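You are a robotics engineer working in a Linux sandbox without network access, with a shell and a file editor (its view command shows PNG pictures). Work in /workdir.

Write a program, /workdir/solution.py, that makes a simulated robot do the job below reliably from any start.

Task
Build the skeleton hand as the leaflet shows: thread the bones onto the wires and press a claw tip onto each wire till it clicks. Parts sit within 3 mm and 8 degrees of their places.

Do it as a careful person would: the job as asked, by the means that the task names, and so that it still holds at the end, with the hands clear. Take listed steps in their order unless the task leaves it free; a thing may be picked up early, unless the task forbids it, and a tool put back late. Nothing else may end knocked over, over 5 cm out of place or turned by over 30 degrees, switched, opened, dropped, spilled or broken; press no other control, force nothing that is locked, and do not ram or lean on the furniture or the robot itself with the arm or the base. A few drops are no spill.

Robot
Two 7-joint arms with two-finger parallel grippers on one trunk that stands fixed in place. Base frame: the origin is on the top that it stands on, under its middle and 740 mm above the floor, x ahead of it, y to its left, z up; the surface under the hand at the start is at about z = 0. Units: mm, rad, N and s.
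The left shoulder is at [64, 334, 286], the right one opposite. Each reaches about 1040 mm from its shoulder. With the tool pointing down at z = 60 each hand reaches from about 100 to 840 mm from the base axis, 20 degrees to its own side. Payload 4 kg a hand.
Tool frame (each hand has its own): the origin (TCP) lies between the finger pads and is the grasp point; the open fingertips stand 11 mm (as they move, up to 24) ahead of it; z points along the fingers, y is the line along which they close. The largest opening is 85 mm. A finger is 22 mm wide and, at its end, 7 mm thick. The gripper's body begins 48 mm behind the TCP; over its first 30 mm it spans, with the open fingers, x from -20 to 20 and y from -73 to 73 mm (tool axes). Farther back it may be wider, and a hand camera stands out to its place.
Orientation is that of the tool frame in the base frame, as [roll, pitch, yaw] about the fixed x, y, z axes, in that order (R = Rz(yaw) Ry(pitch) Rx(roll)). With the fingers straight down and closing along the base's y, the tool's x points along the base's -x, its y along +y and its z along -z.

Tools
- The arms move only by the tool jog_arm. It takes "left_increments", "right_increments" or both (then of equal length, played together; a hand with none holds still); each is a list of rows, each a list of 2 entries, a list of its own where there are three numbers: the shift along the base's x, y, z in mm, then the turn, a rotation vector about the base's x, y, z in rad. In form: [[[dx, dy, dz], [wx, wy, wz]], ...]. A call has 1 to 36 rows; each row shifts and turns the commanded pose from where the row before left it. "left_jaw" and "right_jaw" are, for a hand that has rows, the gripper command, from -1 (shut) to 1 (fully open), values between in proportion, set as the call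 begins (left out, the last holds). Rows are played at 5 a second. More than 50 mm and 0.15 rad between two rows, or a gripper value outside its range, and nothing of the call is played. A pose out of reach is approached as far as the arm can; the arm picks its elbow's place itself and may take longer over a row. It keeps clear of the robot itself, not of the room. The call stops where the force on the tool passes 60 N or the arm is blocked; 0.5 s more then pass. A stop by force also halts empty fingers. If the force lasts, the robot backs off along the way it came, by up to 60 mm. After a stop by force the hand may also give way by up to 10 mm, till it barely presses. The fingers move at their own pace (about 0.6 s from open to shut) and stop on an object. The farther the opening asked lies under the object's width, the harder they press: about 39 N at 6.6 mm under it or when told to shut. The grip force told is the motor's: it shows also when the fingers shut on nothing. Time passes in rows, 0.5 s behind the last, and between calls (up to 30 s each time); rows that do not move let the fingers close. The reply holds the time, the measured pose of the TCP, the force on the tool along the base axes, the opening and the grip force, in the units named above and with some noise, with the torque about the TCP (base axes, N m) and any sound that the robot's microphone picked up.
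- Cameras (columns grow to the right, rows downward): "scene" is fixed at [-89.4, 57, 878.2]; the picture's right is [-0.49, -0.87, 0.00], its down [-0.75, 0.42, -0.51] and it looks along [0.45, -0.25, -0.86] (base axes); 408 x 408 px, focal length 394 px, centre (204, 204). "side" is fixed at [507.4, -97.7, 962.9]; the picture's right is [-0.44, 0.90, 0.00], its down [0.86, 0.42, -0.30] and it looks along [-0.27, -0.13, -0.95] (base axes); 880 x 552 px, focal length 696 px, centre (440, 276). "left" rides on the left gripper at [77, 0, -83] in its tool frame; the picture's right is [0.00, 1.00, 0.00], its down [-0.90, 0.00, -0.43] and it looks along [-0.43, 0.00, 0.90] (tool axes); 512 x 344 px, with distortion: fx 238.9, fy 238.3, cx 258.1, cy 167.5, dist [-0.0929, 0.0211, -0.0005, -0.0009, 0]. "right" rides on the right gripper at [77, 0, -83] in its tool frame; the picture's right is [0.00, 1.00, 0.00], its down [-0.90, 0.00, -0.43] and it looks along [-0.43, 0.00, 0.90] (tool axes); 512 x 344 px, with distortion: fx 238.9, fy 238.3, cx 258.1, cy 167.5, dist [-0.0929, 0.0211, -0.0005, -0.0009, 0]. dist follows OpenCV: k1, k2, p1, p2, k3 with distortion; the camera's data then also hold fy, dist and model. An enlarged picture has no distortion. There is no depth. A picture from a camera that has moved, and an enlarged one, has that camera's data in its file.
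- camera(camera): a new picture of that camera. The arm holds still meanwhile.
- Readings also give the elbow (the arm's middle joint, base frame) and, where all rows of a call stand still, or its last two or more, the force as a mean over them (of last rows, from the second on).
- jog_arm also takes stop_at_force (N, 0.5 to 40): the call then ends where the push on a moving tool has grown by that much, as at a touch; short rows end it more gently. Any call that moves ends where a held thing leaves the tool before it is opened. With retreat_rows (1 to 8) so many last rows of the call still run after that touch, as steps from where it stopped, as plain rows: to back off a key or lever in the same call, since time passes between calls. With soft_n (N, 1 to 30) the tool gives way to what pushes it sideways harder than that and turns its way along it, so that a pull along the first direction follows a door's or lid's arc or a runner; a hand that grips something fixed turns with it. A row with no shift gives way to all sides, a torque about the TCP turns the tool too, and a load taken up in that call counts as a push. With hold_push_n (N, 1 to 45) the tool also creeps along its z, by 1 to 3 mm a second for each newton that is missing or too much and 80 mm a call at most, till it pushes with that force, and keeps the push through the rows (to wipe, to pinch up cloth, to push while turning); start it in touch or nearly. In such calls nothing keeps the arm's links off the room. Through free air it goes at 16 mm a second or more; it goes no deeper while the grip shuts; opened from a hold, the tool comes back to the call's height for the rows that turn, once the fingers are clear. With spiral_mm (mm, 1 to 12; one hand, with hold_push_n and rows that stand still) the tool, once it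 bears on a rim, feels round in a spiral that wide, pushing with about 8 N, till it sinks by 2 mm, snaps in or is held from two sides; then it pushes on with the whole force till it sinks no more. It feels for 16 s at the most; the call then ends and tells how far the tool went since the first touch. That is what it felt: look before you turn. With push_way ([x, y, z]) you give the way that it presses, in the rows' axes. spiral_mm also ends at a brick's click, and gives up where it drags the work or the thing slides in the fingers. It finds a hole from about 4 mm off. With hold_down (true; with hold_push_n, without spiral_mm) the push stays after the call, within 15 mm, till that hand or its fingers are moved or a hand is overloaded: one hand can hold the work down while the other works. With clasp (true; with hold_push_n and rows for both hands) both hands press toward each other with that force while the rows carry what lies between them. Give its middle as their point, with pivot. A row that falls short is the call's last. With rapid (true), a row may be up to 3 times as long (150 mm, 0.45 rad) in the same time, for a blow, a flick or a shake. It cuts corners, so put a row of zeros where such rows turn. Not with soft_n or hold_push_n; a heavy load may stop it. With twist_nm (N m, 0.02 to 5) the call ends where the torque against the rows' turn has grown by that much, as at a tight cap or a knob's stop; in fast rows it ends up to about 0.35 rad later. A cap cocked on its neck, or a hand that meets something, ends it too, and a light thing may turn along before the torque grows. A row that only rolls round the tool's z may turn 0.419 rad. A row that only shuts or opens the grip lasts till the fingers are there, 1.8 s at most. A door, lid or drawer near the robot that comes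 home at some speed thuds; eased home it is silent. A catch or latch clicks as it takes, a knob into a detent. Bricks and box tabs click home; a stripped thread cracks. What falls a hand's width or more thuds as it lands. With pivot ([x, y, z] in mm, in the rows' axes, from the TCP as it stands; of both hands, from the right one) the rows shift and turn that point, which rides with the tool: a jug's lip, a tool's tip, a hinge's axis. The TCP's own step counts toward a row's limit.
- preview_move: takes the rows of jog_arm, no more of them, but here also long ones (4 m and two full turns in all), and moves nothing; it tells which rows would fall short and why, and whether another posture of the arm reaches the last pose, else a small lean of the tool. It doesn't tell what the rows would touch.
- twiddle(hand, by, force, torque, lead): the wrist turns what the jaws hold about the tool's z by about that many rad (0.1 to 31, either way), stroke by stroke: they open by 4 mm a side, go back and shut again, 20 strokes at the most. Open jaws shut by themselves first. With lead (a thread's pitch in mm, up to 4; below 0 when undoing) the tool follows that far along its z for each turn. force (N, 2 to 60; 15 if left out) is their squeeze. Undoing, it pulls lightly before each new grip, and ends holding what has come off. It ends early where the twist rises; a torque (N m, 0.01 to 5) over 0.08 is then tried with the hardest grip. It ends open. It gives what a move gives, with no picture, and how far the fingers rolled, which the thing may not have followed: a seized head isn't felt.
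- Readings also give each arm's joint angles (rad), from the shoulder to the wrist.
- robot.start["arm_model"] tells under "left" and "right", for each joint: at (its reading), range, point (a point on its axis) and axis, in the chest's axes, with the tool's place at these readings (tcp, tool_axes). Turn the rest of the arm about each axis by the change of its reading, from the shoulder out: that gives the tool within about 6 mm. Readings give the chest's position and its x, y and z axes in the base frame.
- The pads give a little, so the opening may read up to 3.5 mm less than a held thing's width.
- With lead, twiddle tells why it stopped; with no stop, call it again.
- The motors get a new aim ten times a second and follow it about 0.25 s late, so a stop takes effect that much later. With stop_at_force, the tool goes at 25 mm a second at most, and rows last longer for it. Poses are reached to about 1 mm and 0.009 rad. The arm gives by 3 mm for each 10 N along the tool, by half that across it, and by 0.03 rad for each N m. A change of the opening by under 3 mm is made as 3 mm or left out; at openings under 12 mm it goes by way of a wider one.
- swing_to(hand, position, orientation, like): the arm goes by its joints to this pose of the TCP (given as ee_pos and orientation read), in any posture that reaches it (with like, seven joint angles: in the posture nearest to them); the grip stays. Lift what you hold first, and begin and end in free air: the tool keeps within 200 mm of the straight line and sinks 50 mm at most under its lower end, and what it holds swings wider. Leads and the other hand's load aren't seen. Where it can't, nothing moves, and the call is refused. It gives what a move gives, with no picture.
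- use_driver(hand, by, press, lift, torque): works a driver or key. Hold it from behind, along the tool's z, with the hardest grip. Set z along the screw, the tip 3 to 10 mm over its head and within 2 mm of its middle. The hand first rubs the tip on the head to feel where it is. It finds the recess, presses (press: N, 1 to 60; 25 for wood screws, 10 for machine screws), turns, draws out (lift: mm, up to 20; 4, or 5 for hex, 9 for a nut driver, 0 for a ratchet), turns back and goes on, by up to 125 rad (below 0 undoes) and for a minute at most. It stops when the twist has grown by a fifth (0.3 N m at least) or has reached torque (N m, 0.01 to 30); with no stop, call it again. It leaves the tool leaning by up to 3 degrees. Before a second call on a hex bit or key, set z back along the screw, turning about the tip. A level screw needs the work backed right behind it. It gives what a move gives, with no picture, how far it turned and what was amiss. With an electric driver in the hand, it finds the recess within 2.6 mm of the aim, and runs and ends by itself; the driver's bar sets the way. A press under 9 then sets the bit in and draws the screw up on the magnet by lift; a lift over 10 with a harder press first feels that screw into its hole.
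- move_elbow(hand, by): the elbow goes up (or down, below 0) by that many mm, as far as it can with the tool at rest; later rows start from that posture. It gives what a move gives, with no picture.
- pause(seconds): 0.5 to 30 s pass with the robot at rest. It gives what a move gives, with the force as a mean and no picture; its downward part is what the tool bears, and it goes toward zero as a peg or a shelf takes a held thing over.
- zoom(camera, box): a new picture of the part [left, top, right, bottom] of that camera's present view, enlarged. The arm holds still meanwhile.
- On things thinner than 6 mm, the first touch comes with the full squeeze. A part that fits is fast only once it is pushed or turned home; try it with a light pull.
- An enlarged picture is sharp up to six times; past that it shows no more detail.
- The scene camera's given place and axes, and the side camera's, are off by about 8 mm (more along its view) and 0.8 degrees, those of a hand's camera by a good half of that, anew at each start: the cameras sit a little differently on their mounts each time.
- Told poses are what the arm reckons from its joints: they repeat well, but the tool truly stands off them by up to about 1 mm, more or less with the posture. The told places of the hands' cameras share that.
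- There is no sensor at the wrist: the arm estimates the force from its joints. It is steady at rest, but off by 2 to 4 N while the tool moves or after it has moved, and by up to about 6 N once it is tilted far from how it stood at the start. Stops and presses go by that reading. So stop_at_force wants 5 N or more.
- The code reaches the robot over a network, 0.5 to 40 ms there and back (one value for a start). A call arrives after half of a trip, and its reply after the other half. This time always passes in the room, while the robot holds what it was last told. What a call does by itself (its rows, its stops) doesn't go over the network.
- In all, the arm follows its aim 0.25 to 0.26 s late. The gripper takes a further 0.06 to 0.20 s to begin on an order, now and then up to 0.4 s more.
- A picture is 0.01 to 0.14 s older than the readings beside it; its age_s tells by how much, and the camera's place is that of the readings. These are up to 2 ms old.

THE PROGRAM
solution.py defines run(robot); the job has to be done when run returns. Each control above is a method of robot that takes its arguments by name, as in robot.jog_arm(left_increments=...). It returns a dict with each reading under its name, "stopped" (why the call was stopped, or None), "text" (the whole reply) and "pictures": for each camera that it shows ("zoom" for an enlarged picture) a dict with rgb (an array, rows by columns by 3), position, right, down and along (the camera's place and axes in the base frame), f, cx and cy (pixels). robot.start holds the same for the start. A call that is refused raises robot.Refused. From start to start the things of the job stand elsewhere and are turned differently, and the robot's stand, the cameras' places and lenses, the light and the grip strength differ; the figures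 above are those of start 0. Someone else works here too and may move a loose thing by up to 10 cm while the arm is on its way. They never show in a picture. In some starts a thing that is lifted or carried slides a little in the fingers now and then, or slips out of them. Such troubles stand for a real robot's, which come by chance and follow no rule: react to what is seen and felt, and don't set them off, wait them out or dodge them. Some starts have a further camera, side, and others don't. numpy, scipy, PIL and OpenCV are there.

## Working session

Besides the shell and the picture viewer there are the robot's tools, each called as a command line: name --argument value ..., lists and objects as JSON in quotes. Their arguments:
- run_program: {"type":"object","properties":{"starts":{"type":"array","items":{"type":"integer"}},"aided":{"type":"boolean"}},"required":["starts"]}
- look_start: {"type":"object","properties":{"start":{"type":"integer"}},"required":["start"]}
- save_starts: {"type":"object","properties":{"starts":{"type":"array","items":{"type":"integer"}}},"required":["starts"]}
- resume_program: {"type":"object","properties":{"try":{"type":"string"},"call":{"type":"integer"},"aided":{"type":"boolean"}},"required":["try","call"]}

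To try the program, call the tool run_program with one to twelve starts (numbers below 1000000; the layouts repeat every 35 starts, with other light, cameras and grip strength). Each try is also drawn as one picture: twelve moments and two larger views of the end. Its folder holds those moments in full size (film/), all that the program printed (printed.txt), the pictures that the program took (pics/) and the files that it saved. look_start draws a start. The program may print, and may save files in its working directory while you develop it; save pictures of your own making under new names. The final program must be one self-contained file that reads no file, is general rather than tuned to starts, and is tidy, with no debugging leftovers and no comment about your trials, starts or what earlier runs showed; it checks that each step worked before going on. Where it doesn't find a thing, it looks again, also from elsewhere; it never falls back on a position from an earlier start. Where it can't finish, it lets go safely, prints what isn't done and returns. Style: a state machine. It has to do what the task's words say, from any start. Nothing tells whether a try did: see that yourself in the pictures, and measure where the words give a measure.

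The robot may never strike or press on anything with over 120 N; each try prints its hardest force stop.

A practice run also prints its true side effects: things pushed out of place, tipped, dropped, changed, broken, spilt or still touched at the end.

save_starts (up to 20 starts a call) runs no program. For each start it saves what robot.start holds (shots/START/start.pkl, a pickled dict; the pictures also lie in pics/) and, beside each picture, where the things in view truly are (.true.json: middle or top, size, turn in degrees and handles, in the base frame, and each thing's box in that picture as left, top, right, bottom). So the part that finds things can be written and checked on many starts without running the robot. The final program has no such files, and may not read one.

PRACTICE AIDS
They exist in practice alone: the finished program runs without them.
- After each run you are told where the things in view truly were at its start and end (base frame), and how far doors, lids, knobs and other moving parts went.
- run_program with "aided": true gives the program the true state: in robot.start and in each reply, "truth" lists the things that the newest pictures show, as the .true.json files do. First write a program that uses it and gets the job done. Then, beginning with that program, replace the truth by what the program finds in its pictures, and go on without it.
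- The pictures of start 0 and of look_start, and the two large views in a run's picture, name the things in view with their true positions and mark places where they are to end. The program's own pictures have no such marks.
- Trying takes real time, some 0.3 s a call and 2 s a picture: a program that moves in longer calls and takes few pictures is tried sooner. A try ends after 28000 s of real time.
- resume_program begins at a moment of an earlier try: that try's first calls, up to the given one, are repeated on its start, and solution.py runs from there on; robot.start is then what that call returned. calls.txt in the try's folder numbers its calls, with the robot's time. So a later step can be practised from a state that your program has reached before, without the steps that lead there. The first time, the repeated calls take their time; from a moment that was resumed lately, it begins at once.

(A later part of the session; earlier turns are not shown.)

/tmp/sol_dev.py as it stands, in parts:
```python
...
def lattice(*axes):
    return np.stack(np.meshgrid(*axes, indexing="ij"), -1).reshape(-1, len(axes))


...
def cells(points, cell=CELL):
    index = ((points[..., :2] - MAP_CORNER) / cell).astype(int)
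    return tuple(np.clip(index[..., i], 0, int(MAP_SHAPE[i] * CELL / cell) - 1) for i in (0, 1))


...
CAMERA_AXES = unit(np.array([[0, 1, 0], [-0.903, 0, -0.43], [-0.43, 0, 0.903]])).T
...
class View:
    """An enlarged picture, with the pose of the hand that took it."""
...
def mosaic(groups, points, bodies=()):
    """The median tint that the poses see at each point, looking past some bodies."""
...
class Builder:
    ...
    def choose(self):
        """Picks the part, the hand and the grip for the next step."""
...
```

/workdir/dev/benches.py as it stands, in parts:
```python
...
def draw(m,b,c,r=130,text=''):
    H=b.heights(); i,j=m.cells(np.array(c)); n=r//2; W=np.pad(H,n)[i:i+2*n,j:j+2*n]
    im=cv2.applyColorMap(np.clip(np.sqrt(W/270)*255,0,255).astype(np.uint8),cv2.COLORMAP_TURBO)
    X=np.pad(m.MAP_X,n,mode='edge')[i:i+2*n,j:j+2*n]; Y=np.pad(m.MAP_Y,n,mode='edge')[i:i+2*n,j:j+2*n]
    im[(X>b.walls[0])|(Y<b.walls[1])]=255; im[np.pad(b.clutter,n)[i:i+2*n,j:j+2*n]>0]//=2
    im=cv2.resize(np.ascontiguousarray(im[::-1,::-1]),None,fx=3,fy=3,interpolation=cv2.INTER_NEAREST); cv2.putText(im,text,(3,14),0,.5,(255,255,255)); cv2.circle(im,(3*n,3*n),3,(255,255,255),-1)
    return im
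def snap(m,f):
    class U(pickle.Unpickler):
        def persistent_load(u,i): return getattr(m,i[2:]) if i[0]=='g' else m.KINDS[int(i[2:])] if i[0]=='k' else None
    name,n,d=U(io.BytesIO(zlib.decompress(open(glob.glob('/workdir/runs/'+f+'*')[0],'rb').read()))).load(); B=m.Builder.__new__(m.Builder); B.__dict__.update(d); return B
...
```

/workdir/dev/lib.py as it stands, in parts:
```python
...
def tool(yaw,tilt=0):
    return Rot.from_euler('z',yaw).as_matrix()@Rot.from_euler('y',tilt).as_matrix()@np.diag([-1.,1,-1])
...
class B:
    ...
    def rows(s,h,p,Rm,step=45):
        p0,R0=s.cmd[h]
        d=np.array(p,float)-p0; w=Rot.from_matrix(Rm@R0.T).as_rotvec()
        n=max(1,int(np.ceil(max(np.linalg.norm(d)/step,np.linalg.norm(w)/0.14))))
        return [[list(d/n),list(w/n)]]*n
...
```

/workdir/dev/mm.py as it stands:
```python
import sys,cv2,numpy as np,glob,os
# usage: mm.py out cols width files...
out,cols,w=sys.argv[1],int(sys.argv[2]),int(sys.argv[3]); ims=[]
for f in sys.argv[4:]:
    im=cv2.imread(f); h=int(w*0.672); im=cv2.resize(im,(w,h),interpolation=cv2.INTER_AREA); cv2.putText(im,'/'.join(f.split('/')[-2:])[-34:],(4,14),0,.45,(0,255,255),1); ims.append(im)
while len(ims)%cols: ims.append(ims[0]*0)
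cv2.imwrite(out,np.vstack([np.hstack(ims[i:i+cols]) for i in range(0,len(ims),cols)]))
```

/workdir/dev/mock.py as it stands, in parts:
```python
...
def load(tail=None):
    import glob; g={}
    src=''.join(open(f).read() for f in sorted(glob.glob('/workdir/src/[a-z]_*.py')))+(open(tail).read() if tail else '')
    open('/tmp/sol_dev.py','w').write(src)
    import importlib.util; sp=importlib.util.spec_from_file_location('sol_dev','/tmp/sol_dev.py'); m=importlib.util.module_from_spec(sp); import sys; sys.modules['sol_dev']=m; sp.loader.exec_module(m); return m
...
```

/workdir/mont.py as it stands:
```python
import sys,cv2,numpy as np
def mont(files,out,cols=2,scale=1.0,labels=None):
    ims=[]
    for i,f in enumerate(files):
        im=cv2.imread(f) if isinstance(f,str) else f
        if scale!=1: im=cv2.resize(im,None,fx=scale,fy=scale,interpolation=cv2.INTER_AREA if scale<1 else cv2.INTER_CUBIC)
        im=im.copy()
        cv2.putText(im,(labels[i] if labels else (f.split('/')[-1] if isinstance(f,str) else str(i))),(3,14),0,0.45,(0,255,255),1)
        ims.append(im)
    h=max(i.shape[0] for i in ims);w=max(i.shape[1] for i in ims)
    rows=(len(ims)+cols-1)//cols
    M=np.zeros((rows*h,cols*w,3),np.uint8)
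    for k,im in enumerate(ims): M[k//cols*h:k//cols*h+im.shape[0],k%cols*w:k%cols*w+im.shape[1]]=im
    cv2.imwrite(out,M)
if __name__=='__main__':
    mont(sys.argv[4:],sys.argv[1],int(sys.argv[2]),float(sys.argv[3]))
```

```bash
cd /workdir && ls runs/027_start28/f | awk -F_ '$1>=190 && $1<=225 || $1>=824 && $1<=840' | tr '\n' ' '; sed -n 128,140p runs/027_start28/log.txt | cut -c1-100; ls runs/027_start28/pics | head -30 | tr '\n' ' '; ls runs/027_start28/film; cat > /tmp/a.py <<'E'
from dev.benches import *
m=load()
B=snap(m,'027_start28/snap/0823_choose'); b=B.bench
B0=snap(m,'027_start28/snap/0'+sorted(os.listdir('runs/027_start28/snap'))[1][1:]); 
cv2.imwrite('v/b.png',np.hstack([draw(m,B0.bench,[330,190,0],150,'first'),draw(m,b,[330,190,0],150,'823')]))
E
./py /tmp/a.py
```

```text
0190_check.jpg 0190_refit_palm.jpg 0192_inspect.jpg 0194_inspect.jpg 0196_pick.jpg 0206_refit_held.jpg 0206_refit_palm.jpg 0208_refit_held.jpg 0208_refit_palm.jpg 0211_palm_stays.jpg 0211_refit_held.jpg 0216_palm_stays.jpg 0220_check.jpg 0220_refit_palm.jpg 0222_check.jpg 0222_refit_palm.jpg 0224_inspect.jpg 0825_inspect.jpg 0827_inspect.jpg 0829_pick.jpg 0839_refit_held.jpg      fit check [220, 222] d [-0.12  0.15  0.06] r [0.14 0.24 0.  ] like [0.88, 0.88]
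[222] t=247 CHOOSE left ('long bone', 2)
   grip left mount part [364.47 163.24  21.  ] [0. 0. 1.] tcp [364.47 163.24  26.92] tilt 0 y [-0.97
[222] t=247 INSPECT left ('long bone', 2)
     fit inspect [224, 226] d [ 0.08  0.04 -0.04] r [-0.02 -0.09  0.22] like [0.95, 0.92]
     fit inspect [224, 226] d [-0. -0. -0.] r [-0.   -0.    0.07] like [0.95, 0.92]
   grip left mount part [364.55 163.28  21.  ] [-0.  0.  1.] tcp [364.55 163.28  26.92] tilt 0 y [-0
[226] t=251 PICK left ('long bone', 2)
     fit pick [228] d [-0.18  0.12  0.02] r [-0.05 -0.07 -0.01] like [0.87]
     move 230 [364.4, 163.0, 30.4] F [-1.5, 0.2, 1.3] w 36.5 corner 6.1  
     move 231 [363.9, 163.5, 31.7] F [-1.3, 0.3, 0.7] w 36.5 corner 7.4  
     move 232 [364.2, 162.8, 30.2] F [-0.9, -0.3, -0.2] w 36.5 corner 5.9  
     move 233 [364.9, 163.8, 31.3] F [-1.1, -0.4, -0.2] w 36.5 corner 7.0  
000_left.json 000_left.png 000_right.json 000_right.png 000_scene.json 000_scene.png 000_side.json 000_side.png 009_zoom.json 009_zoom.png 010_zoom.json 010_zoom.png 011_zoom.json 011_zoom.png 012_zoom.json 012_zoom.png 014_zoom.json 014_zoom.png 015_zoom.json 015_zoom.png 016_zoom.json 016_zoom.png 017_zoom.json 017_zoom.png 019_zoom.json 019_zoom.png 020_zoom.json 020_zoom.png 021_zoom.json 021_zoom.png 00_0s.png
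01_37s.png
02_113s.png
03_158s.png
04_218s.png
05_301s.png
06_414s.png
07_570s.png
08_782s.png
09_914s.png
10_1071s.png
11_1197s.png
```

```bash
cd /workdir && ./py dev/mm.py v/a.png 3 450 runs/027_start28/f/{0224_inspect,0226_inspect,0228_pick,0825_inspect,0827_inspect,0829_pick}.jpg && ./py - <<'E'
import cv2,numpy as np
a=cv2.imread('v/a.png'); b=cv2.imread('v/b.png'); c=cv2.imread('runs/027_start28/pics/000_side.png'); c=cv2.resize(c[100:480,480:880],(450,450))
cv2.imwrite('v/a.png',np.vstack([a,np.hstack([b,c])]))
E
```

```text
(no output)
```

View /workdir/v/a.png

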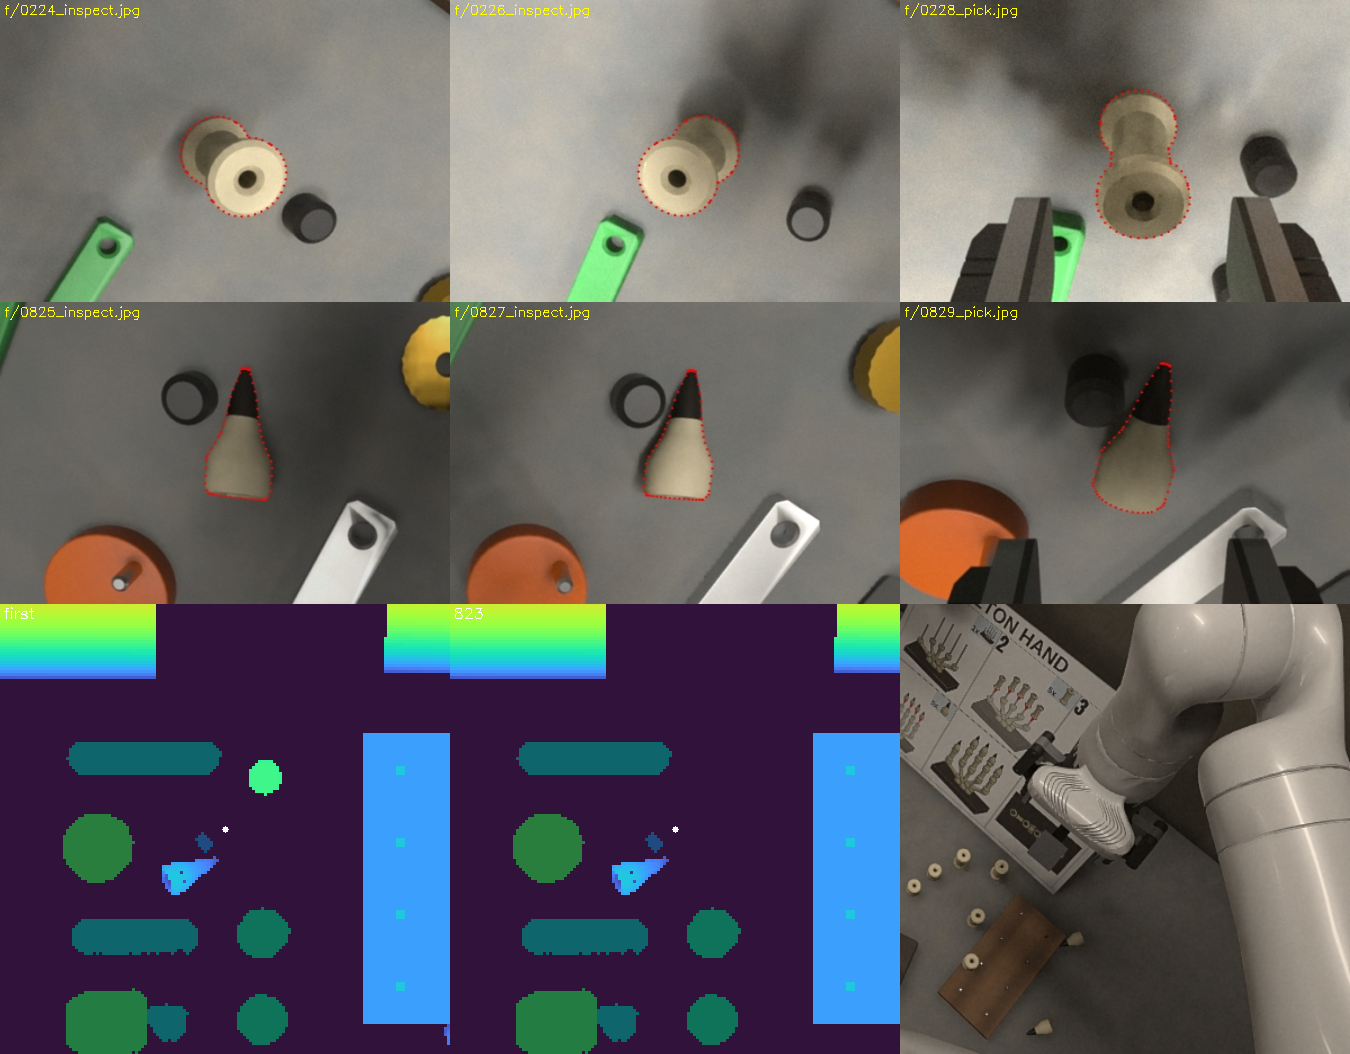

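```bash
cd /workdir && cat src/f_scene.py
```

```text
# ------------------------------------------------------------------ finding things on the bench

LEAFLET_LEAN, LEAFLET_WIDTH, LEAFLET_DEPTH, LEAFLET_HEIGHT, LEAFLET_GAP = 0.577, 420.0, 200.0, 268.0, 18.0
BOARD_TOP, PEG_TOP = 12.0, 20.0
BOARD_PEGS = lattice([-72.0, -24.0, 24.0, 72.0], [-24.0, 24.0])
VOXEL = 4.0
LIKELY = 0.62


class Part(Body):
    """A loose bone or claw tip."""

    def __init__(self, kind, place, axis):
        side = unit(np.cross(axis, (0.6, 0.1, 0.79)))
        super().__init__(kind.shape, place, np.c_[side, np.cross(axis, side), axis])
        self.kind, self.failures = kind, 0

    @property
    def axis(self):
        """The way from its foot to its head; a bone's head is its upper end."""
        return self.axes[:, 2] if self.kind is CLAW or self.axes[2, 2] >= 0 else -self.axes[:, 2]

    @property
    def stands(self):
        return self.axis[2] > 0.985

    def adopt(self, other):
        self.place, self.axes = other.place, other.axes

    def refind(self, views, play, shifts, others=(), frame=np.eye(3)):
        """Fits it to some views; where that doesn't suit them well, also from places a little aside."""
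        trials = []
        for shift in np.vstack([np.zeros(3), shifts]):
            part = Part(self.kind, self.place + frame @ shift, self.axes[:, 2]).fit(views, play, (5, 3, 2, 1.2, 0.8, 0.8), others, frame)
            trials.append((agreement(part, views, others, 30) + 0.04 * (not trials), part))
            if trials[0][0] > 0.9:
                break
        self.adopt(max(trials, key=lambda trial: trial[0])[1])
        return self

    def carried(self, tcp, tool):
        """Where it is, if its present place is reckoned from a tool with this pose."""
        return Part(self.kind, tcp + tool @ self.place, tool @ self.axes[:, 2])

    def seen_from(self, tcp, tool):
        """The same part reckoned from a tool, a bone with its head toward the wrist."""
        axis = self.axes[:, 2] @ tool
        return Part(self.kind, (self.place - tcp) @ tool, axis if self.kind is CLAW or axis[2] < 0 else -axis)

    def gripped(self, tcp, tool):
        """The same part reckoned from a tool, once its jaws have centred it and turned it square."""
        axis, level = self.axes[:, 2], np.cross(tool[:, 1], UP)
        if abs(axis @ tool[:, 1]) > 0.85:
            return self.seen_from(tcp, tool)
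        square = level * np.sign(axis @ level) * np.hypot(*axis[:2]) + axis[2] * UP
        return Part(self.kind, self.place - tool[:, 1] * ((self.place - tcp) @ tool[:, 1]), unit(square)).seen_from(tcp, tool)

    def skin(self):
        return self.world(self.shape.edges[:, :3])

    def bottom(self):
        return self.skin()[:, 2].min()

    def depth(self, points):
        """About how deep points lie inside it."""
        along = (points - self.place) @ self.axes[:, 2]
        out = np.linalg.norm(points - self.place - along[..., None] * self.axes[:, 2], axis=-1)
        return np.min([np.interp(along, *self.kind.profile.T) - out, along + self.kind.foot, self.kind.head - along], axis=0)


class Palm(Body):
    """The palm, with the parts that are on its wires."""

    least_in_sight = 0.1

    def __init__(self, place, yaw, stacks):
        super().__init__(palm_shape(stacks), place, turn(yaw * UP))
        self.stacks = stacks

    @property
    def yaw(self):
        return np.arctan2(self.axes[1, 0], self.axes[0, 0])

    def seat(self, wire):
        """Where the next part comes to rest on a wire."""
        top = KNUCKLE_TOPS[wire] + sum(kind.length for kind in self.stacks[wire])
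        return self.world(np.array([WIRE_PLACES[wire], 0, top]))

    def tip(self, wire):
        return self.world(np.array([WIRE_PLACES[wire], 0, WIRE_TIPS[wire]]))

    def bearing(self, wire, kind):
        """The palm as it is with one more part on a wire."""
        return Palm(self.place, self.yaw, [stack + (kind,) * (i == wire) for i, stack in enumerate(self.stacks)])


def agreement(body, views, others=(), percentile=60):
    scores = [score for score in (body.likeness(view, others) for view in views) if score is not None]
    return float(np.percentile(scores, percentile)) if scores else 0.0


def fills(part, palm, view):
    """The share of the place of a part on the palm that a view shows filled with ivory."""
    place = part.paint(view, np.zeros(view.size[::-1], np.uint8), (IVORY,))
    place = (place > 0) & (view.free > 0) & (cv2.dilate(view.hidden(part, [palm]), disc(2)) == 0)
    return float(ivory(tints(view.soft[place]) - view.eye.bench).mean()) if place.sum() > 60 else 0.0


def best_views(views, place, count):
    seeing = [view for view in views if view.shows(view.project(place + 9 * (2 * CORNERS - 1))).mean() > 0.8]
    return sorted(seeing, key=lambda view: -view.scale(place))[:count]


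def mosaic(groups, points, bodies=()):
    """The median tint that the poses see at each point, looking past some bodies."""
    layers = np.full((len(groups),) + points.shape, np.nan, np.float16)
    for layer, group in zip(layers, groups):
        for view in group:
            colours = view.colours(points, cv2.dilate(view.hidden(None, bodies), disc(2)))
            np.copyto(layer, colours, where=np.isfinite(colours))
    middle = np.isfinite(layers).sum(0, keepdims=True) // 2
    median = np.take_along_axis(np.sort(layers, axis=0), np.minimum(middle, len(groups) - 1), 0)[0]
    return np.nan_to_num(median.astype(np.float32), posinf=0, neginf=0)


def find_walls(groups, leaflets):
    """The x of the wall ahead and the y of the one to the right: where the grey bench gives way to their olive."""
    xs, ys = np.arange(60.0, 900, 5), np.arange(-900.0, -200, 5)
    light, red, yellow = np.moveaxis(mosaic(groups, lattice(xs, ys, [0.0])).reshape(len(xs), len(ys), 3), -1, 0)
    wall = ((yellow - red > 0.035) & (light < -0.2)).astype(float) - ((yellow - red < 0.025) & (light < 0.2) & (light != 0))
    right = ys[np.argmax(np.cumsum(wall[xs < 450].mean(0)))]
    ahead = xs[np.argmin(np.cumsum(wall[:, (ys > right) & (ys < right + 130)].mean(1) + 0.05))]
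    if leaflets.any():
        backs = (MAP_X * (leaflets > 0)).max(0)
        ahead = min(ahead, np.median(backs[leaflets.max(0) >= LEAFLET_HEIGHT]) + LEAFLET_GAP)
    return max(ahead, 560), right


def leaflet_sides(groups, foot, axes, marks):
    """Where a leaflet's bright face begins and ends along its foot, from marks that lie on it."""
    alongs = np.arange(marks.max() - LEAFLET_WIDTH - 30, marks.min() + LEAFLET_WIDTH + 30, CELL)
    along, z = lattice(alongs, np.arange(12.0, LEAFLET_HEIGHT - 20, 5)).T
    light = mosaic(groups, foot + np.c_[LEAFLET_LEAN * z, along, z] @ axes.T)[:, 0].reshape(len(alongs), -1)
    paper = np.percentile(light[(alongs >= marks.min()) & (alongs <= marks.max())], 70)
    bright = np.where(light == 0, 0, np.clip(light / max(paper, 0.1) - 0.5, -0.3, 0.5)).mean(1)
    scores = np.convolve(bright, np.ones(int(LEAFLET_WIDTH / CELL)), "valid")
    starts = alongs[:len(scores)][scores > scores.max() - 0.4]
    return min(starts[0], marks.min()) - 4, max(starts[-1] + LEAFLET_WIDTH, marks.max()) + 2


def find_leaflets(groups, cloud):
    """The heights of the leaflets, from the points found on their leaning faces."""
    heights = np.zeros(MAP_SHAPE, np.float32)
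    cloud = cloud[(cloud[:, 2] > 25) & (cloud[:, 0] > 330)]
    for _ in range(4):
        if len(cloud) < 20:
            break
        foot, y = cloud[:, 0] - LEAFLET_LEAN * cloud[:, 2], cloud[:, 1]
        trials = lattice(np.linspace(0, len(cloud) - 1, 60), np.arange(-0.5, 0.5, 0.02))
        seed, skew = trials[:, 0].astype(int), trials[:, 1:]
        on = (abs(foot - foot[seed, None] - skew * (y - y[seed, None])) < 3.5) & (abs(y - y[seed, None]) < LEAFLET_WIDTH)
        best = on.sum(1).argmax()
        spread = np.sort(y[on[best]])
        runs = np.split(spread, np.flatnonzero(np.diff(spread) > 75) + 1)
        low, high = max(runs, key=len)[[0, -1]]
        on = on[best] & (y >= low) & (y <= high)
        if on.sum() < 20 or np.ptp(cloud[on, 2]) < 50:
            break
        skew, front = np.polyfit(y[on], foot[on], 1)
        foot, axes = np.array([front, 0, 0]), turn(-np.arctan(skew) * UP)
        marks = (cloud - foot) @ axes[:, 1]
        low, high = leaflet_sides(groups, foot, axes, np.percentile(marks[on], (3, 97)))
        behind, along = np.moveaxis(np.stack([MAP_X - front, MAP_Y], -1) @ axes[:2, :2], -1, 0)
        tent = (behind > -1) & (behind < LEAFLET_DEPTH) & (along > low) & (along < high)
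        heights = np.maximum(heights, tent * np.minimum((behind + 2) / LEAFLET_LEAN, LEAFLET_HEIGHT)).astype(np.float32)
        cloud = cloud[(marks < low - 20) | (marks > high + 20)]
    return heights


class Votes:
    """For each small cube above the bench: the share of the views in which it looks like ivory, or black."""

    def __init__(self, views, low, high, leaflets):
        self.corner = np.r_[low, 2.0]
        axes = [np.arange(*ends, VOXEL) for ends in zip(self.corner, np.r_[high, 96])]
        points = lattice(*axes).astype(np.float32)
        free = np.flatnonzero(leaflets[cells(points)] < np.maximum(points[:, 2] - 4, 8))
        total, black, count = np.zeros((3, len(points)), np.float32)
        for view in views:
            pixels = view.project(points[free])
            seen = view.shows(pixels)
            tint, index, seen = tints(view.soft) - view.eye.bench, view.index(pixels[seen]), free[seen]
            total[seen] += ivory(tint)[index]
            black[seen] += ramp(tint[..., 0], -0.45, -0.9)[index]
            count[seen] += 1
        self.share, self.black = ((x / np.maximum(count, 2.5)).reshape([len(axis) for axis in axes]) for x in (total, black))
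        self.points = points.reshape(self.share.shape + (3,))

    def at(self, points, black=False):
        index = np.moveaxis((points - self.corner) / VOXEL, -1, 0)
        return ndimage.map_coordinates(self.black if black else self.share, index, order=1, mode="nearest")


def find_palm(votes, views, stacks):
    core = np.array([(x * share, 0, 38 + share * (top - 45)) for x, top in zip(WIRE_PLACES, KNUCKLE_TOPS) for share in (0.8, 1, 1)])
    beside = np.vstack([core + (0, 20, 0), core - (0, 20, 0), core[[2, -1]] * (1.3, 1, 1)])
    level = votes.share[:, :, int(84 / VOXEL)]
    spots = votes.points[:, :, 0].reshape(-1, 3)[np.argsort(-level, axis=None)[:min(600, (level > 0.45).sum())]] * (1, 1, 0)
    if not len(spots):
        return None
    scores = np.array([votes.at(spots[:, None] + core @ turn(yaw * UP).T).mean(1)
                       - votes.at(spots[:, None] + beside @ turn(yaw * UP).T).mean(1) for yaw in circle(120)])
    yaw, spot = np.unravel_index(scores.argmax(), scores.shape)
    views = best_views(views, spots[spot] + 70 * UP, 10)
    palms = [Palm(spots[spot] + shift * heading(circle(120)[yaw]), circle(120)[yaw] + flip, stacks)
             .fit(views, np.array([9, 9, 1, 0, 0, 0.1]), (8, 5, 3, 2, 1.5))
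             for flip, shift in ((0, 0), (np.pi, 0), (np.pi, 34), (np.pi, -34), (0, 34), (0, -34))]
    palm = max(palms, key=lambda palm: agreement(palm, views))
    return palm if agreement(palm, views) > LIKELY else None


def guesses(votes, seed):
    """For each kind, standing and lying: the pose near a seed that suits the votes best."""
    grid = lattice(*[np.arange(-15, 16, 3.0)] * 2, np.arange(-27, 31, 3.0))
    for kind in KINDS:
        depth = Part(kind, np.zeros(3), UP).depth(grid)
        core, shell = grid[(depth > 0.5) & (grid[:, 2] < kind.ivory_head)][::5], grid[(depth < -2.5) & (depth > -6)][::13]
        droop, rest = (-CLAW_DROOP, 9.1) if kind is CLAW else (0, kind.radius)
        for axes, height in (([UP], kind.foot), (heading(circle(24)[:24 if kind is CLAW else 12], droop), rest)):
            places = seed * (1, 1, 0) + lattice(*[np.arange(-12, 13, 4.0)] * 2, height + np.array([0, 5, BOARD_TOP]))
            trials = [Part(kind, np.zeros(3), axis) for axis in axes]
            scores = np.array([votes.at(places[:, None] + part.world(core)).mean(1)
                               - votes.at(places[:, None] + part.world(shell)).mean(1) for part in trials])
            if kind is CLAW:
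                scores += 0.4 * np.array([votes.at(places + 17 * axis, black=True) for axis in axes])
            axis, place = np.unravel_index(scores.argmax(), scores.shape)
            if scores.max() > 0.15:
                yield Part(kind, places[place], axes[axis])


def find_parts(votes, views, palm, known):
    """The loose parts, other than the known ones."""
    local = (votes.points - palm.place) @ palm.axes
    votes.share[(abs(local[..., 0]) < 90) & (abs(local[..., 1]) < 18)] = 0
    for part in known:
        votes.share[part.depth(votes.points) > -4] = 0
    strength, parts = ndimage.uniform_filter(votes.share, 3)[:, :, :12], list(known)
    for _ in range(40):
        if strength.max() < 0.45:
            break
        index = np.unravel_index(strength.argmax(), strength.shape)
        seed, near = votes.points[index], tuple(slice(max(i - 12, 0), i + 13) for i in index[:2])
        others = [body for body in parts + [palm] if np.linalg.norm(body.place - seed) < 200]
        seeing = best_views(views, seed, 10)
        trials = [part.fit(seeing, np.array([5, 5, 4, 0.2, 0.2, 0.2]), (4, 3, 2, 1.5), others) for part in guesses(votes, seed)]
        for part in trials:
            part.score = agreement(part, seeing, others)
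        part = max(trials, key=lambda part: part.score, default=None)
        strength[near][np.linalg.norm((votes.points[near][:, :, :12] - seed)[..., :2], axis=-1) < 9] = 0
        if part and part.score > LIKELY and all(other.depth(part.place) < -4 for other in parts):
            parts.append(part)
            strength[near][part.depth(votes.points[near])[:, :, :12].max(2) > -4] = 0
            votes.share[near][part.depth(votes.points[near]) > -2] = 0
    return parts[len(known):]


def find_clutter(groups, bodies, leaflets):
    """The heights of the peg boards, and of all else that lies about, taken to be about as high as it is wide."""
    rows = slice(*cells(np.array([[0.0, 0.0], [760.0, 0.0]]))[0])
    points = np.stack([MAP_X[rows], MAP_Y[rows], np.full(MAP_X[rows].shape, BOARD_TOP)], -1).astype(np.float32)
    light, red, yellow = np.moveaxis(mosaic(groups, points, bodies), -1, 0)
    light = light - cv2.medianBlur(np.clip(128 + 100 * light, 0, 255).astype(np.uint8), 151) / 100 + 1.28
    boards, clutter = np.zeros((2,) + MAP_SHAPE, np.float32)
    wood = (abs(red - 0.24) < 0.08) & (abs(yellow - red) < 0.06)
    wood = cv2.morphologyEx(wood.astype(np.uint8), cv2.MORPH_OPEN, disc(1))
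    for contour in cv2.findContours(wood, cv2.RETR_EXTERNAL, cv2.CHAIN_APPROX_NONE)[0]:
        corners = cv2.boxPoints(cv2.minAreaRect(contour))
        ends = points[0, 0, :2] + CELL * corners[:, ::-1]
        short, long = sorted([ends[1] - ends[0], ends[2] - ends[1]], key=np.linalg.norm)
        if abs(np.linalg.norm(long) - 188) < 14 and abs(np.linalg.norm(short) - 90) < 12:
            paint(boards[rows], corners + unit(corners - corners.mean(0)), BOARD_TOP)
            for peg in ends.mean(0) + BOARD_PEGS @ unit(np.array([long, short])):
                raise_disc(boards, peg, 3, PEG_TOP)
    odd = (np.hypot(red, yellow) > 0.09) | (light < -0.62) | (light > 0.3)
    odd &= cv2.dilate((boards + leaflets)[rows], disc(3)) == 0
    for body in bodies:
        odd &= cv2.dilate(heights_of(body)[rows], disc(2)) == 0
    odd = ndimage.binary_fill_holes(cv2.morphologyEx(odd.astype(np.uint8), cv2.MORPH_OPEN, disc(1)))
    labels, count = ndimage.label(odd)
    widths = 2 * CELL * np.array(ndimage.maximum(ndimage.distance_transform_edt(odd), labels, range(count + 1)))
    clutter[rows] = cv2.dilate((np.clip(1.1 * widths, 10, 70)[labels] * odd).astype(np.float32), disc(1))
    return boards, clutter


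def heights_of(body, heights=None):
    """Enters a part or the palm into a height map."""
    heights = np.zeros(MAP_SHAPE, np.float32) if heights is None else heights
    if isinstance(body, Part):
        skin = body.skin()
        np.maximum.at(heights, cells(skin), skin[:, 2])
        if body.stands:
            raise_disc(heights, body.place, body.kind.radius - 1, skin[:, 2].max() if body.kind is not CLAW else body.place[2])
        return heights
    local = np.stack([MAP_X - body.place[0], MAP_Y - body.place[1]], -1) @ body.axes[:2, :2]
    for half, top in ((PALM_BASE[:2] + 1, PALM_BASE[2]), ((72, 11), 76), ((32, 19), 55)):
        np.maximum(heights, top * (abs(local) < half).all(-1), out=heights, casting="unsafe")
    for wire, stack in enumerate(body.stacks):
        seat = body.seat(wire)
        raise_disc(heights, seat, 11, seat[2] - 20 * (CLAW in stack))
        raise_disc(heights, seat, 5 if CLAW in stack else 2.5, max(seat[2], body.tip(wire)[2]))
    return heights
```

```bash
cd /workdir && cat src/d_pictures.py; ls dev
```

```text
# ------------------------------------------------------------------ pictures

CAMERA_AXES = unit(np.array([[0, 1, 0], [-0.903, 0, -0.43], [-0.43, 0, 0.903]])).T
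CORNERS = lattice([0, 1], [0, 1], [0, 1])


def tints(rgb):
    """Brightness, redness and yellowness of pixels, all as logarithms."""
    red, green, blue = np.log(np.moveaxis(rgb, -1, 0) + np.float32(2))
    return np.stack([(red + 2 * green + blue) / 4, red - green, green - blue], -1)


def ramp(value, zero, one):
    return np.clip((value - zero) / (one - zero), 0, 1)


def ivory(tint):
    light, red, yellow = np.moveaxis(tint, -1, 0)
    return ramp(yellow - red, 0.03, 0.07) * ramp(red, 0.2, 0.14) * ramp(yellow, 0.38, 0.3) * ramp(light, -1.9, -1.4)


def paint(image, pixels, value):
    """Fills the convex hull of some pixel places."""
    hull = cv2.convexHull(np.clip(pixels.reshape(-1, 2) * 8, -1e6, 1e6).round().astype(np.int32))
    cv2.fillConvexPoly(image, hull, value, shift=3)


class Eye:
    """A hand's camera: how it truly sits on its mount, and the tint that it gives to the bench top."""

    def __init__(self, picture):
        self.size = np.array(picture["rgb"].shape[1::-1])
        self.focal, self.centre = picture["f"], np.array([picture["cx"], picture["cy"]])
        self.distortion = picture["dist"][:2]
        self.mount, self.bench = np.zeros(6), np.zeros(3, np.float32)

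    def box(self, tcp, tool, point, width):
        """The part of the picture to enlarge so that it shows `width` round a point."""
        local = (point - tcp - tool @ CAMERA_PLACE) @ tool @ CAMERA_AXES
        slope = local[:2] / local[2]
        stretch = 1 + self.distortion @ (slope @ slope) ** np.array([1, 2])
        half = self.size / 2 * np.clip(width / local[2] * self.focal / self.size[1], 1 / 6, 0.7)
        middle = np.clip(self.centre + self.focal * stretch * slope, half, self.size - half)
        return np.r_[middle - half, middle + half].round().tolist()


class View:
    """An enlarged picture, with the pose of the hand that took it."""

    def __init__(self, eye, picture, tcp, tool, opening):
        self.eye, self.tcp, self.tool, self.opening = eye, tcp, tool, opening
        self.rgb = np.ascontiguousarray(picture["rgb"])
        self.soft = cv2.GaussianBlur(self.rgb, (0, 0), 0.9)
        self.size = np.array(self.rgb.shape[1::-1])
        self.focal, self.centre = float(picture["f"]), np.array([picture["cx"], picture["cy"]]) - 0.5
        self.told_origin = np.array(picture["position"], float)
        self.told_axes = Rotation.from_matrix(np.array([picture[k] for k in ("right", "down", "along")]).T).as_matrix()
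        self.align()

    def align(self):
        self.origin = self.told_origin + self.told_axes @ self.eye.mount[:3]
        self.axes = self.told_axes @ turn(self.eye.mount[3:] / 500)
        self.free = np.ones(self.size[::-1], np.uint8)
        boxes = np.vstack([finger_boxes(self.opening), BODY_BOXES[:1]])[:, CORNERS, [0, 1, 2]]
        links = [np.vstack([boxes[6 + i], boxes[8][boxes[8][:, 1] * side > 0]]) for i, side in enumerate((1, -1))]
        for corners in list(boxes) + links:
            paint(self.free, self.project(self.tcp + corners @ self.tool.T), 0)

    def project(self, points):
        origin, axes, centre = (x.astype(points.dtype) for x in (self.origin, self.axes, self.centre))
        local = (points - origin) @ axes
        return centre + local[..., :2] * (self.focal / np.maximum(local[..., 2:], 5))

    def scale(self, point):
        """Pixels to the mm at a point."""
        return self.focal / max((point - self.origin) @ self.axes[:, 2], 5)

    def index(self, pixels):
        column, row = np.moveaxis(np.clip(pixels + 0.5, 0, self.size - 1).astype(int), -1, 0)
        return row, column

    def shows(self, pixels):
        return ((pixels > 1) & (pixels < self.size - 2)).all(-1) & (self.free[self.index(pixels)] > 0)

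    def hidden(self, body, others):
        """A mask of what the bodies other than this one take up."""
        mask = np.zeros(self.size[::-1], np.uint8)
        for other in others:
            if other is not body:
                other.paint(self, mask, (IVORY, DARK) if isinstance(other, Part) else (IVORY,))
        return mask

    def colours(self, points, hidden):
        """The smoothed tints at some points, relative to the bench top; NaN where a point isn't in sight."""
        pixels = self.project(points)
        seen = self.shows(pixels) & (hidden[self.index(pixels)] == 0)
        colours = np.full(points.shape, np.nan, np.float32)
        colours[seen] = tints(self.soft[self.index(pixels[seen])]) - self.eye.bench
        return colours

    def tints(self, pixels):
        """The tints, relative to the bench top, on a two-dimensional array of pixel places."""
        rgb = cv2.remap(self.rgb, pixels.astype(np.float32), None, cv2.INTER_LINEAR, borderMode=cv2.BORDER_REPLICATE)
        return tints(rgb) - self.eye.bench


def crossing(origins, rays):
    """For pairs of rays: by how many mrad they miss each other, where they pass, and how far out that is."""
    normal = np.cross(rays[0], rays[1])
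    sine = np.maximum(np.linalg.norm(normal, axis=-1), 1e-6)
    base = origins[1] - origins[0]
    reach = np.array([dot(np.cross(base, ray), normal) for ray in rays[::-1]]) / sine ** 2
    miss = 2000 * dot(base, normal) / sine / np.maximum(abs(reach).sum(0), 1)
    return miss, origins[0] + rays[0] * reach[0, :, None], np.where(sine > 0.08, reach.min(0), 0)


def finger_offsets(view, reach):
    """How the borders of the fingers' grey plates lie off their places in a view, as `Body.edge_offsets` tells it."""
    tip, rows = fingertip(view.opening), []
    for side in (-1, 1):
        inner = side * (view.opening / 2 + 1.65)
        rows += [(inner, tip - back, 0, 0, 1, side, 0, DARK) for back in np.linspace(5, 33, 15)]
        for back, look in ((38.1, DARK), (2.9, STEEL)):
            rows += [(inner + side * out, tip - back, 0, 1, 0, 0, 1, look) for out in np.linspace(1, 4, 8)]
    edges = np.array([(PAD_HALF_WIDTH, *row[:5], 1, 0, 0, -1, row[5] / 100, row[6] / 100, row[7]) for row in rows])
    view.align()
    view.free[:] = 1
    plates = Body(Shape(edges).shifted((view.tcp - view.origin) @ view.tool), view.origin, view.tool)
    offsets = plates.edge_offsets(view, 0 * view.free, reach)
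    return np.c_[offsets[:, :3] @ view.told_axes, offsets[:, 3:6] @ view.told_axes / 500, offsets[:, 6:]]


def calibrate(eye, groups, closeups):
    """Finds a camera's mount and tint from groups of views, one group to a pose, and from close views of the fingers.

    Gives the points that the groups share.
    """
    views = [view for group in groups for view in group]
    colours = np.vstack([tints(view.rgb[::6, ::6][view.free[::6, ::6] > 0]) for view in views])
    bench = np.median(colours, axis=0)
    for _ in range(5):
        bench = np.median(colours[(abs(colours - bench) < (0.7, 0.05, 0.05)).all(1)], axis=0)
    eye.bench = bench.astype(np.float32)

    sift, marks = cv2.SIFT_create(contrastThreshold=0.02), []
    for group in groups:
        found = []
        for view in group:
            grey = cv2.cvtColor(view.rgb, cv2.COLOR_RGB2GRAY)
            spots, looks = sift.detectAndCompute(cv2.convertScaleAbs(grey, alpha=120 / np.exp(bench[0])), view.free)
            if spots:
                slopes = (np.array([spot.pt for spot in spots]) - 0.25 - view.centre) / view.focal
                found.append(np.c_[unit(np.c_[slopes, np.ones(len(spots))]),
                                   np.tile(np.r_[view.told_origin, view.told_axes.ravel()], (len(spots), 1)), looks])
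        marks += [np.vstack(found)] if found else []

    def cross(mount, pairs):
        axes = pairs[..., 6:15].reshape(2, -1, 3, 3)
        rays = pairs[..., :3] @ turn(mount[3:] / 500).T
        return crossing(pairs[..., 3:6] + axes @ mount[:3], np.einsum("pnij,pnj->pni", axes, rays))

    pairs, weights = [], []
    for first, second in itertools.combinations(marks, 2):
        matches = cv2.BFMatcher().knnMatch(first[:, 15:].astype(np.float32), second[:, 15:].astype(np.float32), k=2)
        both = np.array([(m[0].queryIdx, m[0].trainIdx) for m in matches
                         if len(m) == 2 and m[0].distance < 0.75 * m[1].distance], int).reshape(-1, 2)
        pair = np.array([first[both[:, 0], :15], second[both[:, 1], :15]])
        miss, points, reach = cross(np.zeros(6), pair)
        good = (abs(miss) < 35) & (reach > 80) & (reach < 900) & (points[:, 2] > -25) & (points[:, 2] < 280)
        pairs.append(pair[:, good])
        weights += [min(1, 40 / max(good.sum(), 1)) ** 0.5] * good.sum()
    pairs, borders = np.concatenate(pairs, 1), np.zeros((0, 8))
    for tolerance, reach in zip(np.repeat([10, 3.3, 1.6, 1.6], [3, 3, 2, 5]), [0] * 8 + [4, 3, 2, 1.2, 0.8]):
        if reach:
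            borders = np.vstack([finger_offsets(view, reach) for view in closeups])
        trust = 0.3 * np.array(weights) / np.hypot(1, cross(eye.mount, pairs)[0] / tolerance)
        sure = np.sqrt(borders[:, 7]) / np.hypot(1, 2 * borders[:, 6] / max(reach, 0.1))
        eye.mount = least_squares(lambda mount: np.r_[trust * cross(mount, pairs)[0], mount / 4,
                                                      sure * (borders[:, 6] + borders[:, :6] @ (mount - eye.mount))], eye.mount).x
    for view in views:
        view.align()
    miss, points, _ = cross(eye.mount, pairs)
    return points[abs(miss) < 3.3]
__pycache__
ba.py
benches.py
data.py
ed.py
kin.py
lib.py
mm.py
mock.py
opt.json
plan_all.py
t_fing.py
t_log.py
t_mount.py
t_mount2.py
t_scene.py
t_survey.py
util.py
why.py
x_press.py
```

```bash
cd /workdir && cat dev/data.py dev/t_scene.py | head -120; ls runs | tail -50 | tr '\n' ' '; du -sh runs; df -h /workdir | tail -1
```

```text
import pickle,numpy as np,json,glob,os,sys,cv2,time
sys.path.insert(0,'/workdir/dev'); sys.path.insert(0,'/workdir')
from mock import load
from mont import mont
from scipy.spatial.transform import Rotation
STARTS=[0,1,2,7,8,9,10,12,21,25,27,29]
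def survey(m,s,run='016'):
    d=pickle.load(open(f'/workdir/runs/{run}_start{s}/log.pkl','rb'))
    eyes={h:m.Eye(d['start']['pictures'][h]) for h in m.HANDS}; groups={h:[] for h in m.HANDS}; fing={h:[] for h in m.HANDS}
    for e in d['log']:
        h=e['hand']; st=e['state']; p=np.array(st[h+'_ee_pos']); R=Rotation.from_euler('xyz',st[h+'_orientation']).as_matrix()
        (fing if e.get('finger') else groups)[h].append([m.View(eyes[h],q,p,R,st[h+'_gripper_width']) for q in e['pics']])
    f=f'/tmp/cal_{run}_{s}.pkl'
    if not os.path.exists(f):
        pts=[m.calibrate(eyes[h],groups[h],[g[0] for g in fing[h]]) for h in m.HANDS]
        pickle.dump((pts,{h:(eyes[h].mount,eyes[h].bench) for h in m.HANDS}),open(f,'wb'))
    pts,c=pickle.load(open(f,'rb'))
    for h in m.HANDS:
        eyes[h].mount,eyes[h].bench=c[h]
        for g in groups[h]+fing[h]:
            for v in g: v.align()
    return d['start'],eyes,groups,fing,np.vstack(pts)
def truth(s):
    th={}
    for f in glob.glob(f'/workdir/shots/{s%35}/pics/*.true.json'):
        for t in json.load(open(f))['things']: th[(t['name'],tuple(t['centre']))]=t
    return list(th.values())
def draw(m,v,bodies,c=None,size=None,k=3,out=300):
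    im=cv2.resize(v.rgb[:,:,::-1],None,fx=k,fy=k,interpolation=cv2.INTER_CUBIC); im=cv2.convertScaleAbs(im,alpha=min(3,200/np.percentile(im,99)))
    for b in bodies:
        for u in b.outline(v,np.zeros(v.size[::-1],np.uint8))[1]: cv2.circle(im,tuple((((u+.5)*k-.5)*8).astype(int)),8,(0,0,255),-1,cv2.LINE_AA,3)
    if c is None: return im
    u=(v.project(c)+.5)*k; r=size*v.scale(c)*k/2; f=out/(2*r)
    return cv2.warpAffine(im,np.array([[f,0,-(u[0]-r)*f],[0,f,-(u[1]-r)*f]]),(out,out),flags=cv2.INTER_AREA)
def probe(m,run,start,mount=None):
    L=pickle.load(open(f'/workdir/runs/{run}_start{start}/log.pkl','rb')); st=pickle.load(open(f'/workdir/shots/{start}/start.pkl','rb'))
    eye=m.Eye(st['pictures']['right']); eye.mount=np.array([5.1,-1.3,0,4.2,4,-1.3]) if mount is None else mount; eye.bench=np.float32([4.76,0,.063]); V=[]
    for e in L:
        if 'dist' in e['pic']: continue
        s=e['state']; h=e['cam']; v=m.View(eye,e['pic'],np.array(s[h+'_ee_pos']),Rotation.from_euler('xyz',s[h+'_orientation']).as_matrix(),s[h+'_gripper_width']); v.tag=e['tag']; V.append(v)
    return V
NAMES={'long finger bone':'long bone','short finger bone':'short bone','claw tip':'claw tip'}
def compare(m,parts,T):
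    out=[]; used=set()
    for t in T:
        if t['name'] not in NAMES: continue
        c=np.array(t['centre']); mid=lambda p:(p.skin().max(0)+p.skin().min(0))/2 if 0 else p.place+p.axes[:,2]*(p.kind.head-p.kind.foot)/2
        p=min(parts,key=lambda p:np.linalg.norm(mid(p)-c)); e=mid(p)-c; tilt=np.degrees(np.arccos(p.axis[2])); tt=t['tilt'] if p.kind is m.CLAW else min(t['tilt'],180-t['tilt'])
        bad=np.linalg.norm(e)>3.5 or p.kind.name!=NAMES[t['name']] or abs(tilt-tt)>8
        out.append((np.linalg.norm(e),abs(tilt-tt),getattr(p,'score',0)))
        if bad: print('    BAD',t['name'],c,t['tilt'],'->',p.kind.name,e.round(1),round(tilt),round(getattr(p,'score',0),2))
    return np.array(out)
def mapim(m,H,walls):
    im=cv2.applyColorMap((255*np.sqrt(H.clip(0,270)/270)).astype(np.uint8),cv2.COLORMAP_TURBO); im[(m.MAP_X>walls[0])|(m.MAP_Y<walls[1])]//=2
    return im[240:620,50:760][::-1,::-1]
def load_bench(m,f,st):
    d=pickle.load(open(f,'rb')); b=m.Bench({h:m.Arm(h,st) for h in m.HANDS}); b.walls=d['walls']
    b.leaflets,b.boards,b.clutter=(d[k].astype(np.float32) for k in('leaflets','boards','clutter')); b.palm=m.Palm(*d['palm'],[()]*5); b.parts=[m.Part(m.KINDS[k],p,a) for k,p,a in d['parts']]; return b
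from dev.data import *
m=load()
ims=[]
for s in map(int,sys.argv[1:]):
    st,eyes,groups,fing,pts=survey(m,s); G=groups['right']+groups['left']; V=[v for g in G for v in g]; T=truth(s); ts=[time.time()]
    walls=m.find_walls(G); lf=m.find_leaflets(pts); ts.append(time.time())
    votes=m.Votes(V,(20,walls[1]+22),(walls[0]-22,600),lf); ts.append(time.time())
    palm=m.find_palm(votes,V,[()]*5); ts.append(time.time())
    parts=m.find_parts(votes,V,palm,[]); ts.append(time.time())
    b,c=m.find_clutter(G,parts+[palm],lf); ts.append(time.time())
    tp=[t for t in T if t['name']=='bony palm'][0]
    print(s,walls,'palm',(palm.place-(tp['centre'][:2]+[0])).round(1),round(np.degrees(palm.yaw)-tp['yaw'],1),len(parts),np.diff(ts).round(1))
    e=compare(m,parts,T); print('   err',e.mean(0).round(2),e.max(0).round(2),np.sort([p.score for p in parts])[:4].round(2))
    H=np.max([lf,b,c],0)
    for p in parts+[palm]: m.heights_of(p,H)
    ims.append(mapim(m,H,walls))
mont(ims,'v/a.png',2,1)
020_start4 020_start5 020_start6 020_start8 021_start3 022_start0 022_start1 022_start10 022_start2 022_start25 022_start3 022_start7 022_start9 023_start0 023_start2 023_start25 024_start1 024_start11 024_start13 024_start14 024_start2 024_start25 024_start3 024_start7 025_start14 025_start2 026_start12 026_start13 026_start14 026_start15 026_start16 026_start17 026_start18 026_start2 026_start4 026_start5 026_start6 026_start8 027_start16 027_start19 027_start20 027_start21 027_start22 027_start23 027_start24 027_start26 027_start27 027_start28 027_start29 027_start30 5.8G	runs
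/dev/vda        252G  7.4G   74G  10% /
```

```bash
cd /workdir && cat runs/027_start28/pics/009_zoom.json; echo; ls runs/027_start28/pics | wc -l; ls runs/027_start28/pics | tail -4; head -14 runs/027_start28/calls.txt | cut -c1-150; ls runs/027_start28/snap | head -4
```

```text
{"position": [368.8, -315.0, 446.5], "right": [-0.9473, -0.3204, 0.0003], "down": [-0.311, 0.9199, 0.239], "along": [-0.0769, 0.2262, -0.971], "f": 431.0, "cx": 515.7, "cy": 335.9, "age_s": 0.023}
546
980_zoom.json
980_zoom.png
983_zoom.json
983_zoom.png
1 1.3 s jog_arm
2 2.6 s jog_arm
3 7.6 s jog_arm
4 12.7 s jog_arm
5 19.5 s jog_arm
6 19.5 s zoom
7 19.5 s zoom
8 19.6 s zoom
9 19.6 s zoom
10 21.2 s jog_arm
11 21.3 s zoom
12 21.3 s zoom
13 21.3 s zoom
14 21.4 s zoom
0002_survey.pkl
0094_choose.pkl
0098_pick.pkl
0106_carry.pkl
```

```bash
cd /workdir && cat >> dev/benches.py <<'E'
def run_views(m,run):
    """First survey's groups from a logged run, with the bench and eyes of the first choose."""
    B=snap(m,run+'/snap/'+sorted(x for x in os.listdir(f'runs/{run}/snap') if 'choose' in x)[0]); groups=[]; hand='right'; single=False
    fs=sorted(glob.glob(f'runs/{run}/pics/*_zoom.json'),key=lambda f:int(f.split('/')[-1].split('_')[0])); P=[json.load(open(f)) for f in fs[:80]]; i=0; singles=0
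    while singles<4:
        if P[i]['position']==P[i+3]['position']:
            g=[]
            for f,p in zip(fs[i:i+4],P[i:i+4]):
                p['rgb']=cv2.imread(f[:-4]+'png')[:,:,::-1]; A=np.array([p[k] for k in('right','down','along')]).T; tool=Rotation.from_matrix(A@m.CAMERA_AXES.T).as_matrix()
                g.append(m.View(B.eyes['right' if singles<2 else 'left'],p,np.array(p['position'])-tool@m.CAMERA_PLACE,tool,20))
            groups.append(g); i+=4
        else: singles+=1; i+=1
    return B,groups
E
cat > /tmp/a.py <<'E'
from dev.benches import *
m=load(); rows=[]
for run,(x0,x1,y0,y1) in (('027_start28',(200,440,100,330)),('027_start26',(380,620,60,290)),('027_start27',(300,540,330,560))):
    B,G=run_views(m,run); b=B.bench; xs,ys=np.arange(x0,x1,2.)[::-1],np.arange(y0,y1,2.)[::-1]; ims=[]
    for z in (12,3):
        t=m.mosaic(G,m.lattice(xs,ys,[z]).reshape(len(xs),len(ys),3).astype(np.float32),b.parts+[b.palm])
        ims.append(cv2.cvtColor(np.clip(160+100*t[...,0],0,255).astype(np.uint8),8)); 
    ims.append(ims[-1].copy()); ims[-1][t[...,0]-np.median(t[...,0])<-0.45]=(0,0,255)
    c=b.clutter[m.cells(m.lattice(xs,ys,[0]).reshape(len(xs),len(ys),3))]; ims.append(cv2.cvtColor(((c>0)*255).astype(np.uint8),8))
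    rows.append(cv2.resize(np.hstack(ims),None,fx=2.8,fy=2.8,interpolation=cv2.INTER_NEAREST)); print(len(G))
cv2.imwrite('v/a.png',np.vstack(rows))
E
./py /tmp/a.py
```

```text
Traceback (most recent call last):
  File "/tmp/a.py", line 6, in <module>
    t=m.mosaic(G,m.lattice(xs,ys,[z]).reshape(len(xs),len(ys),3).astype(np.float32),b.parts+[b.palm])
  File "/tmp/sol_dev.py", line 959, in mosaic
    median = np.take_along_axis(np.sort(layers, axis=0), np.minimum(middle, len(groups) - 1), 0)[0]
             ~~~~~~~~~~~~~~~~~~^^^^^^^^^^^^^^^^^^^^^^^^^^^^^^^^^^^^^^^^^^^^^^^^^^^^^^^^^^^^^^^^^
IndexError: index -1 is out of bounds for axis 0 with size 0
```

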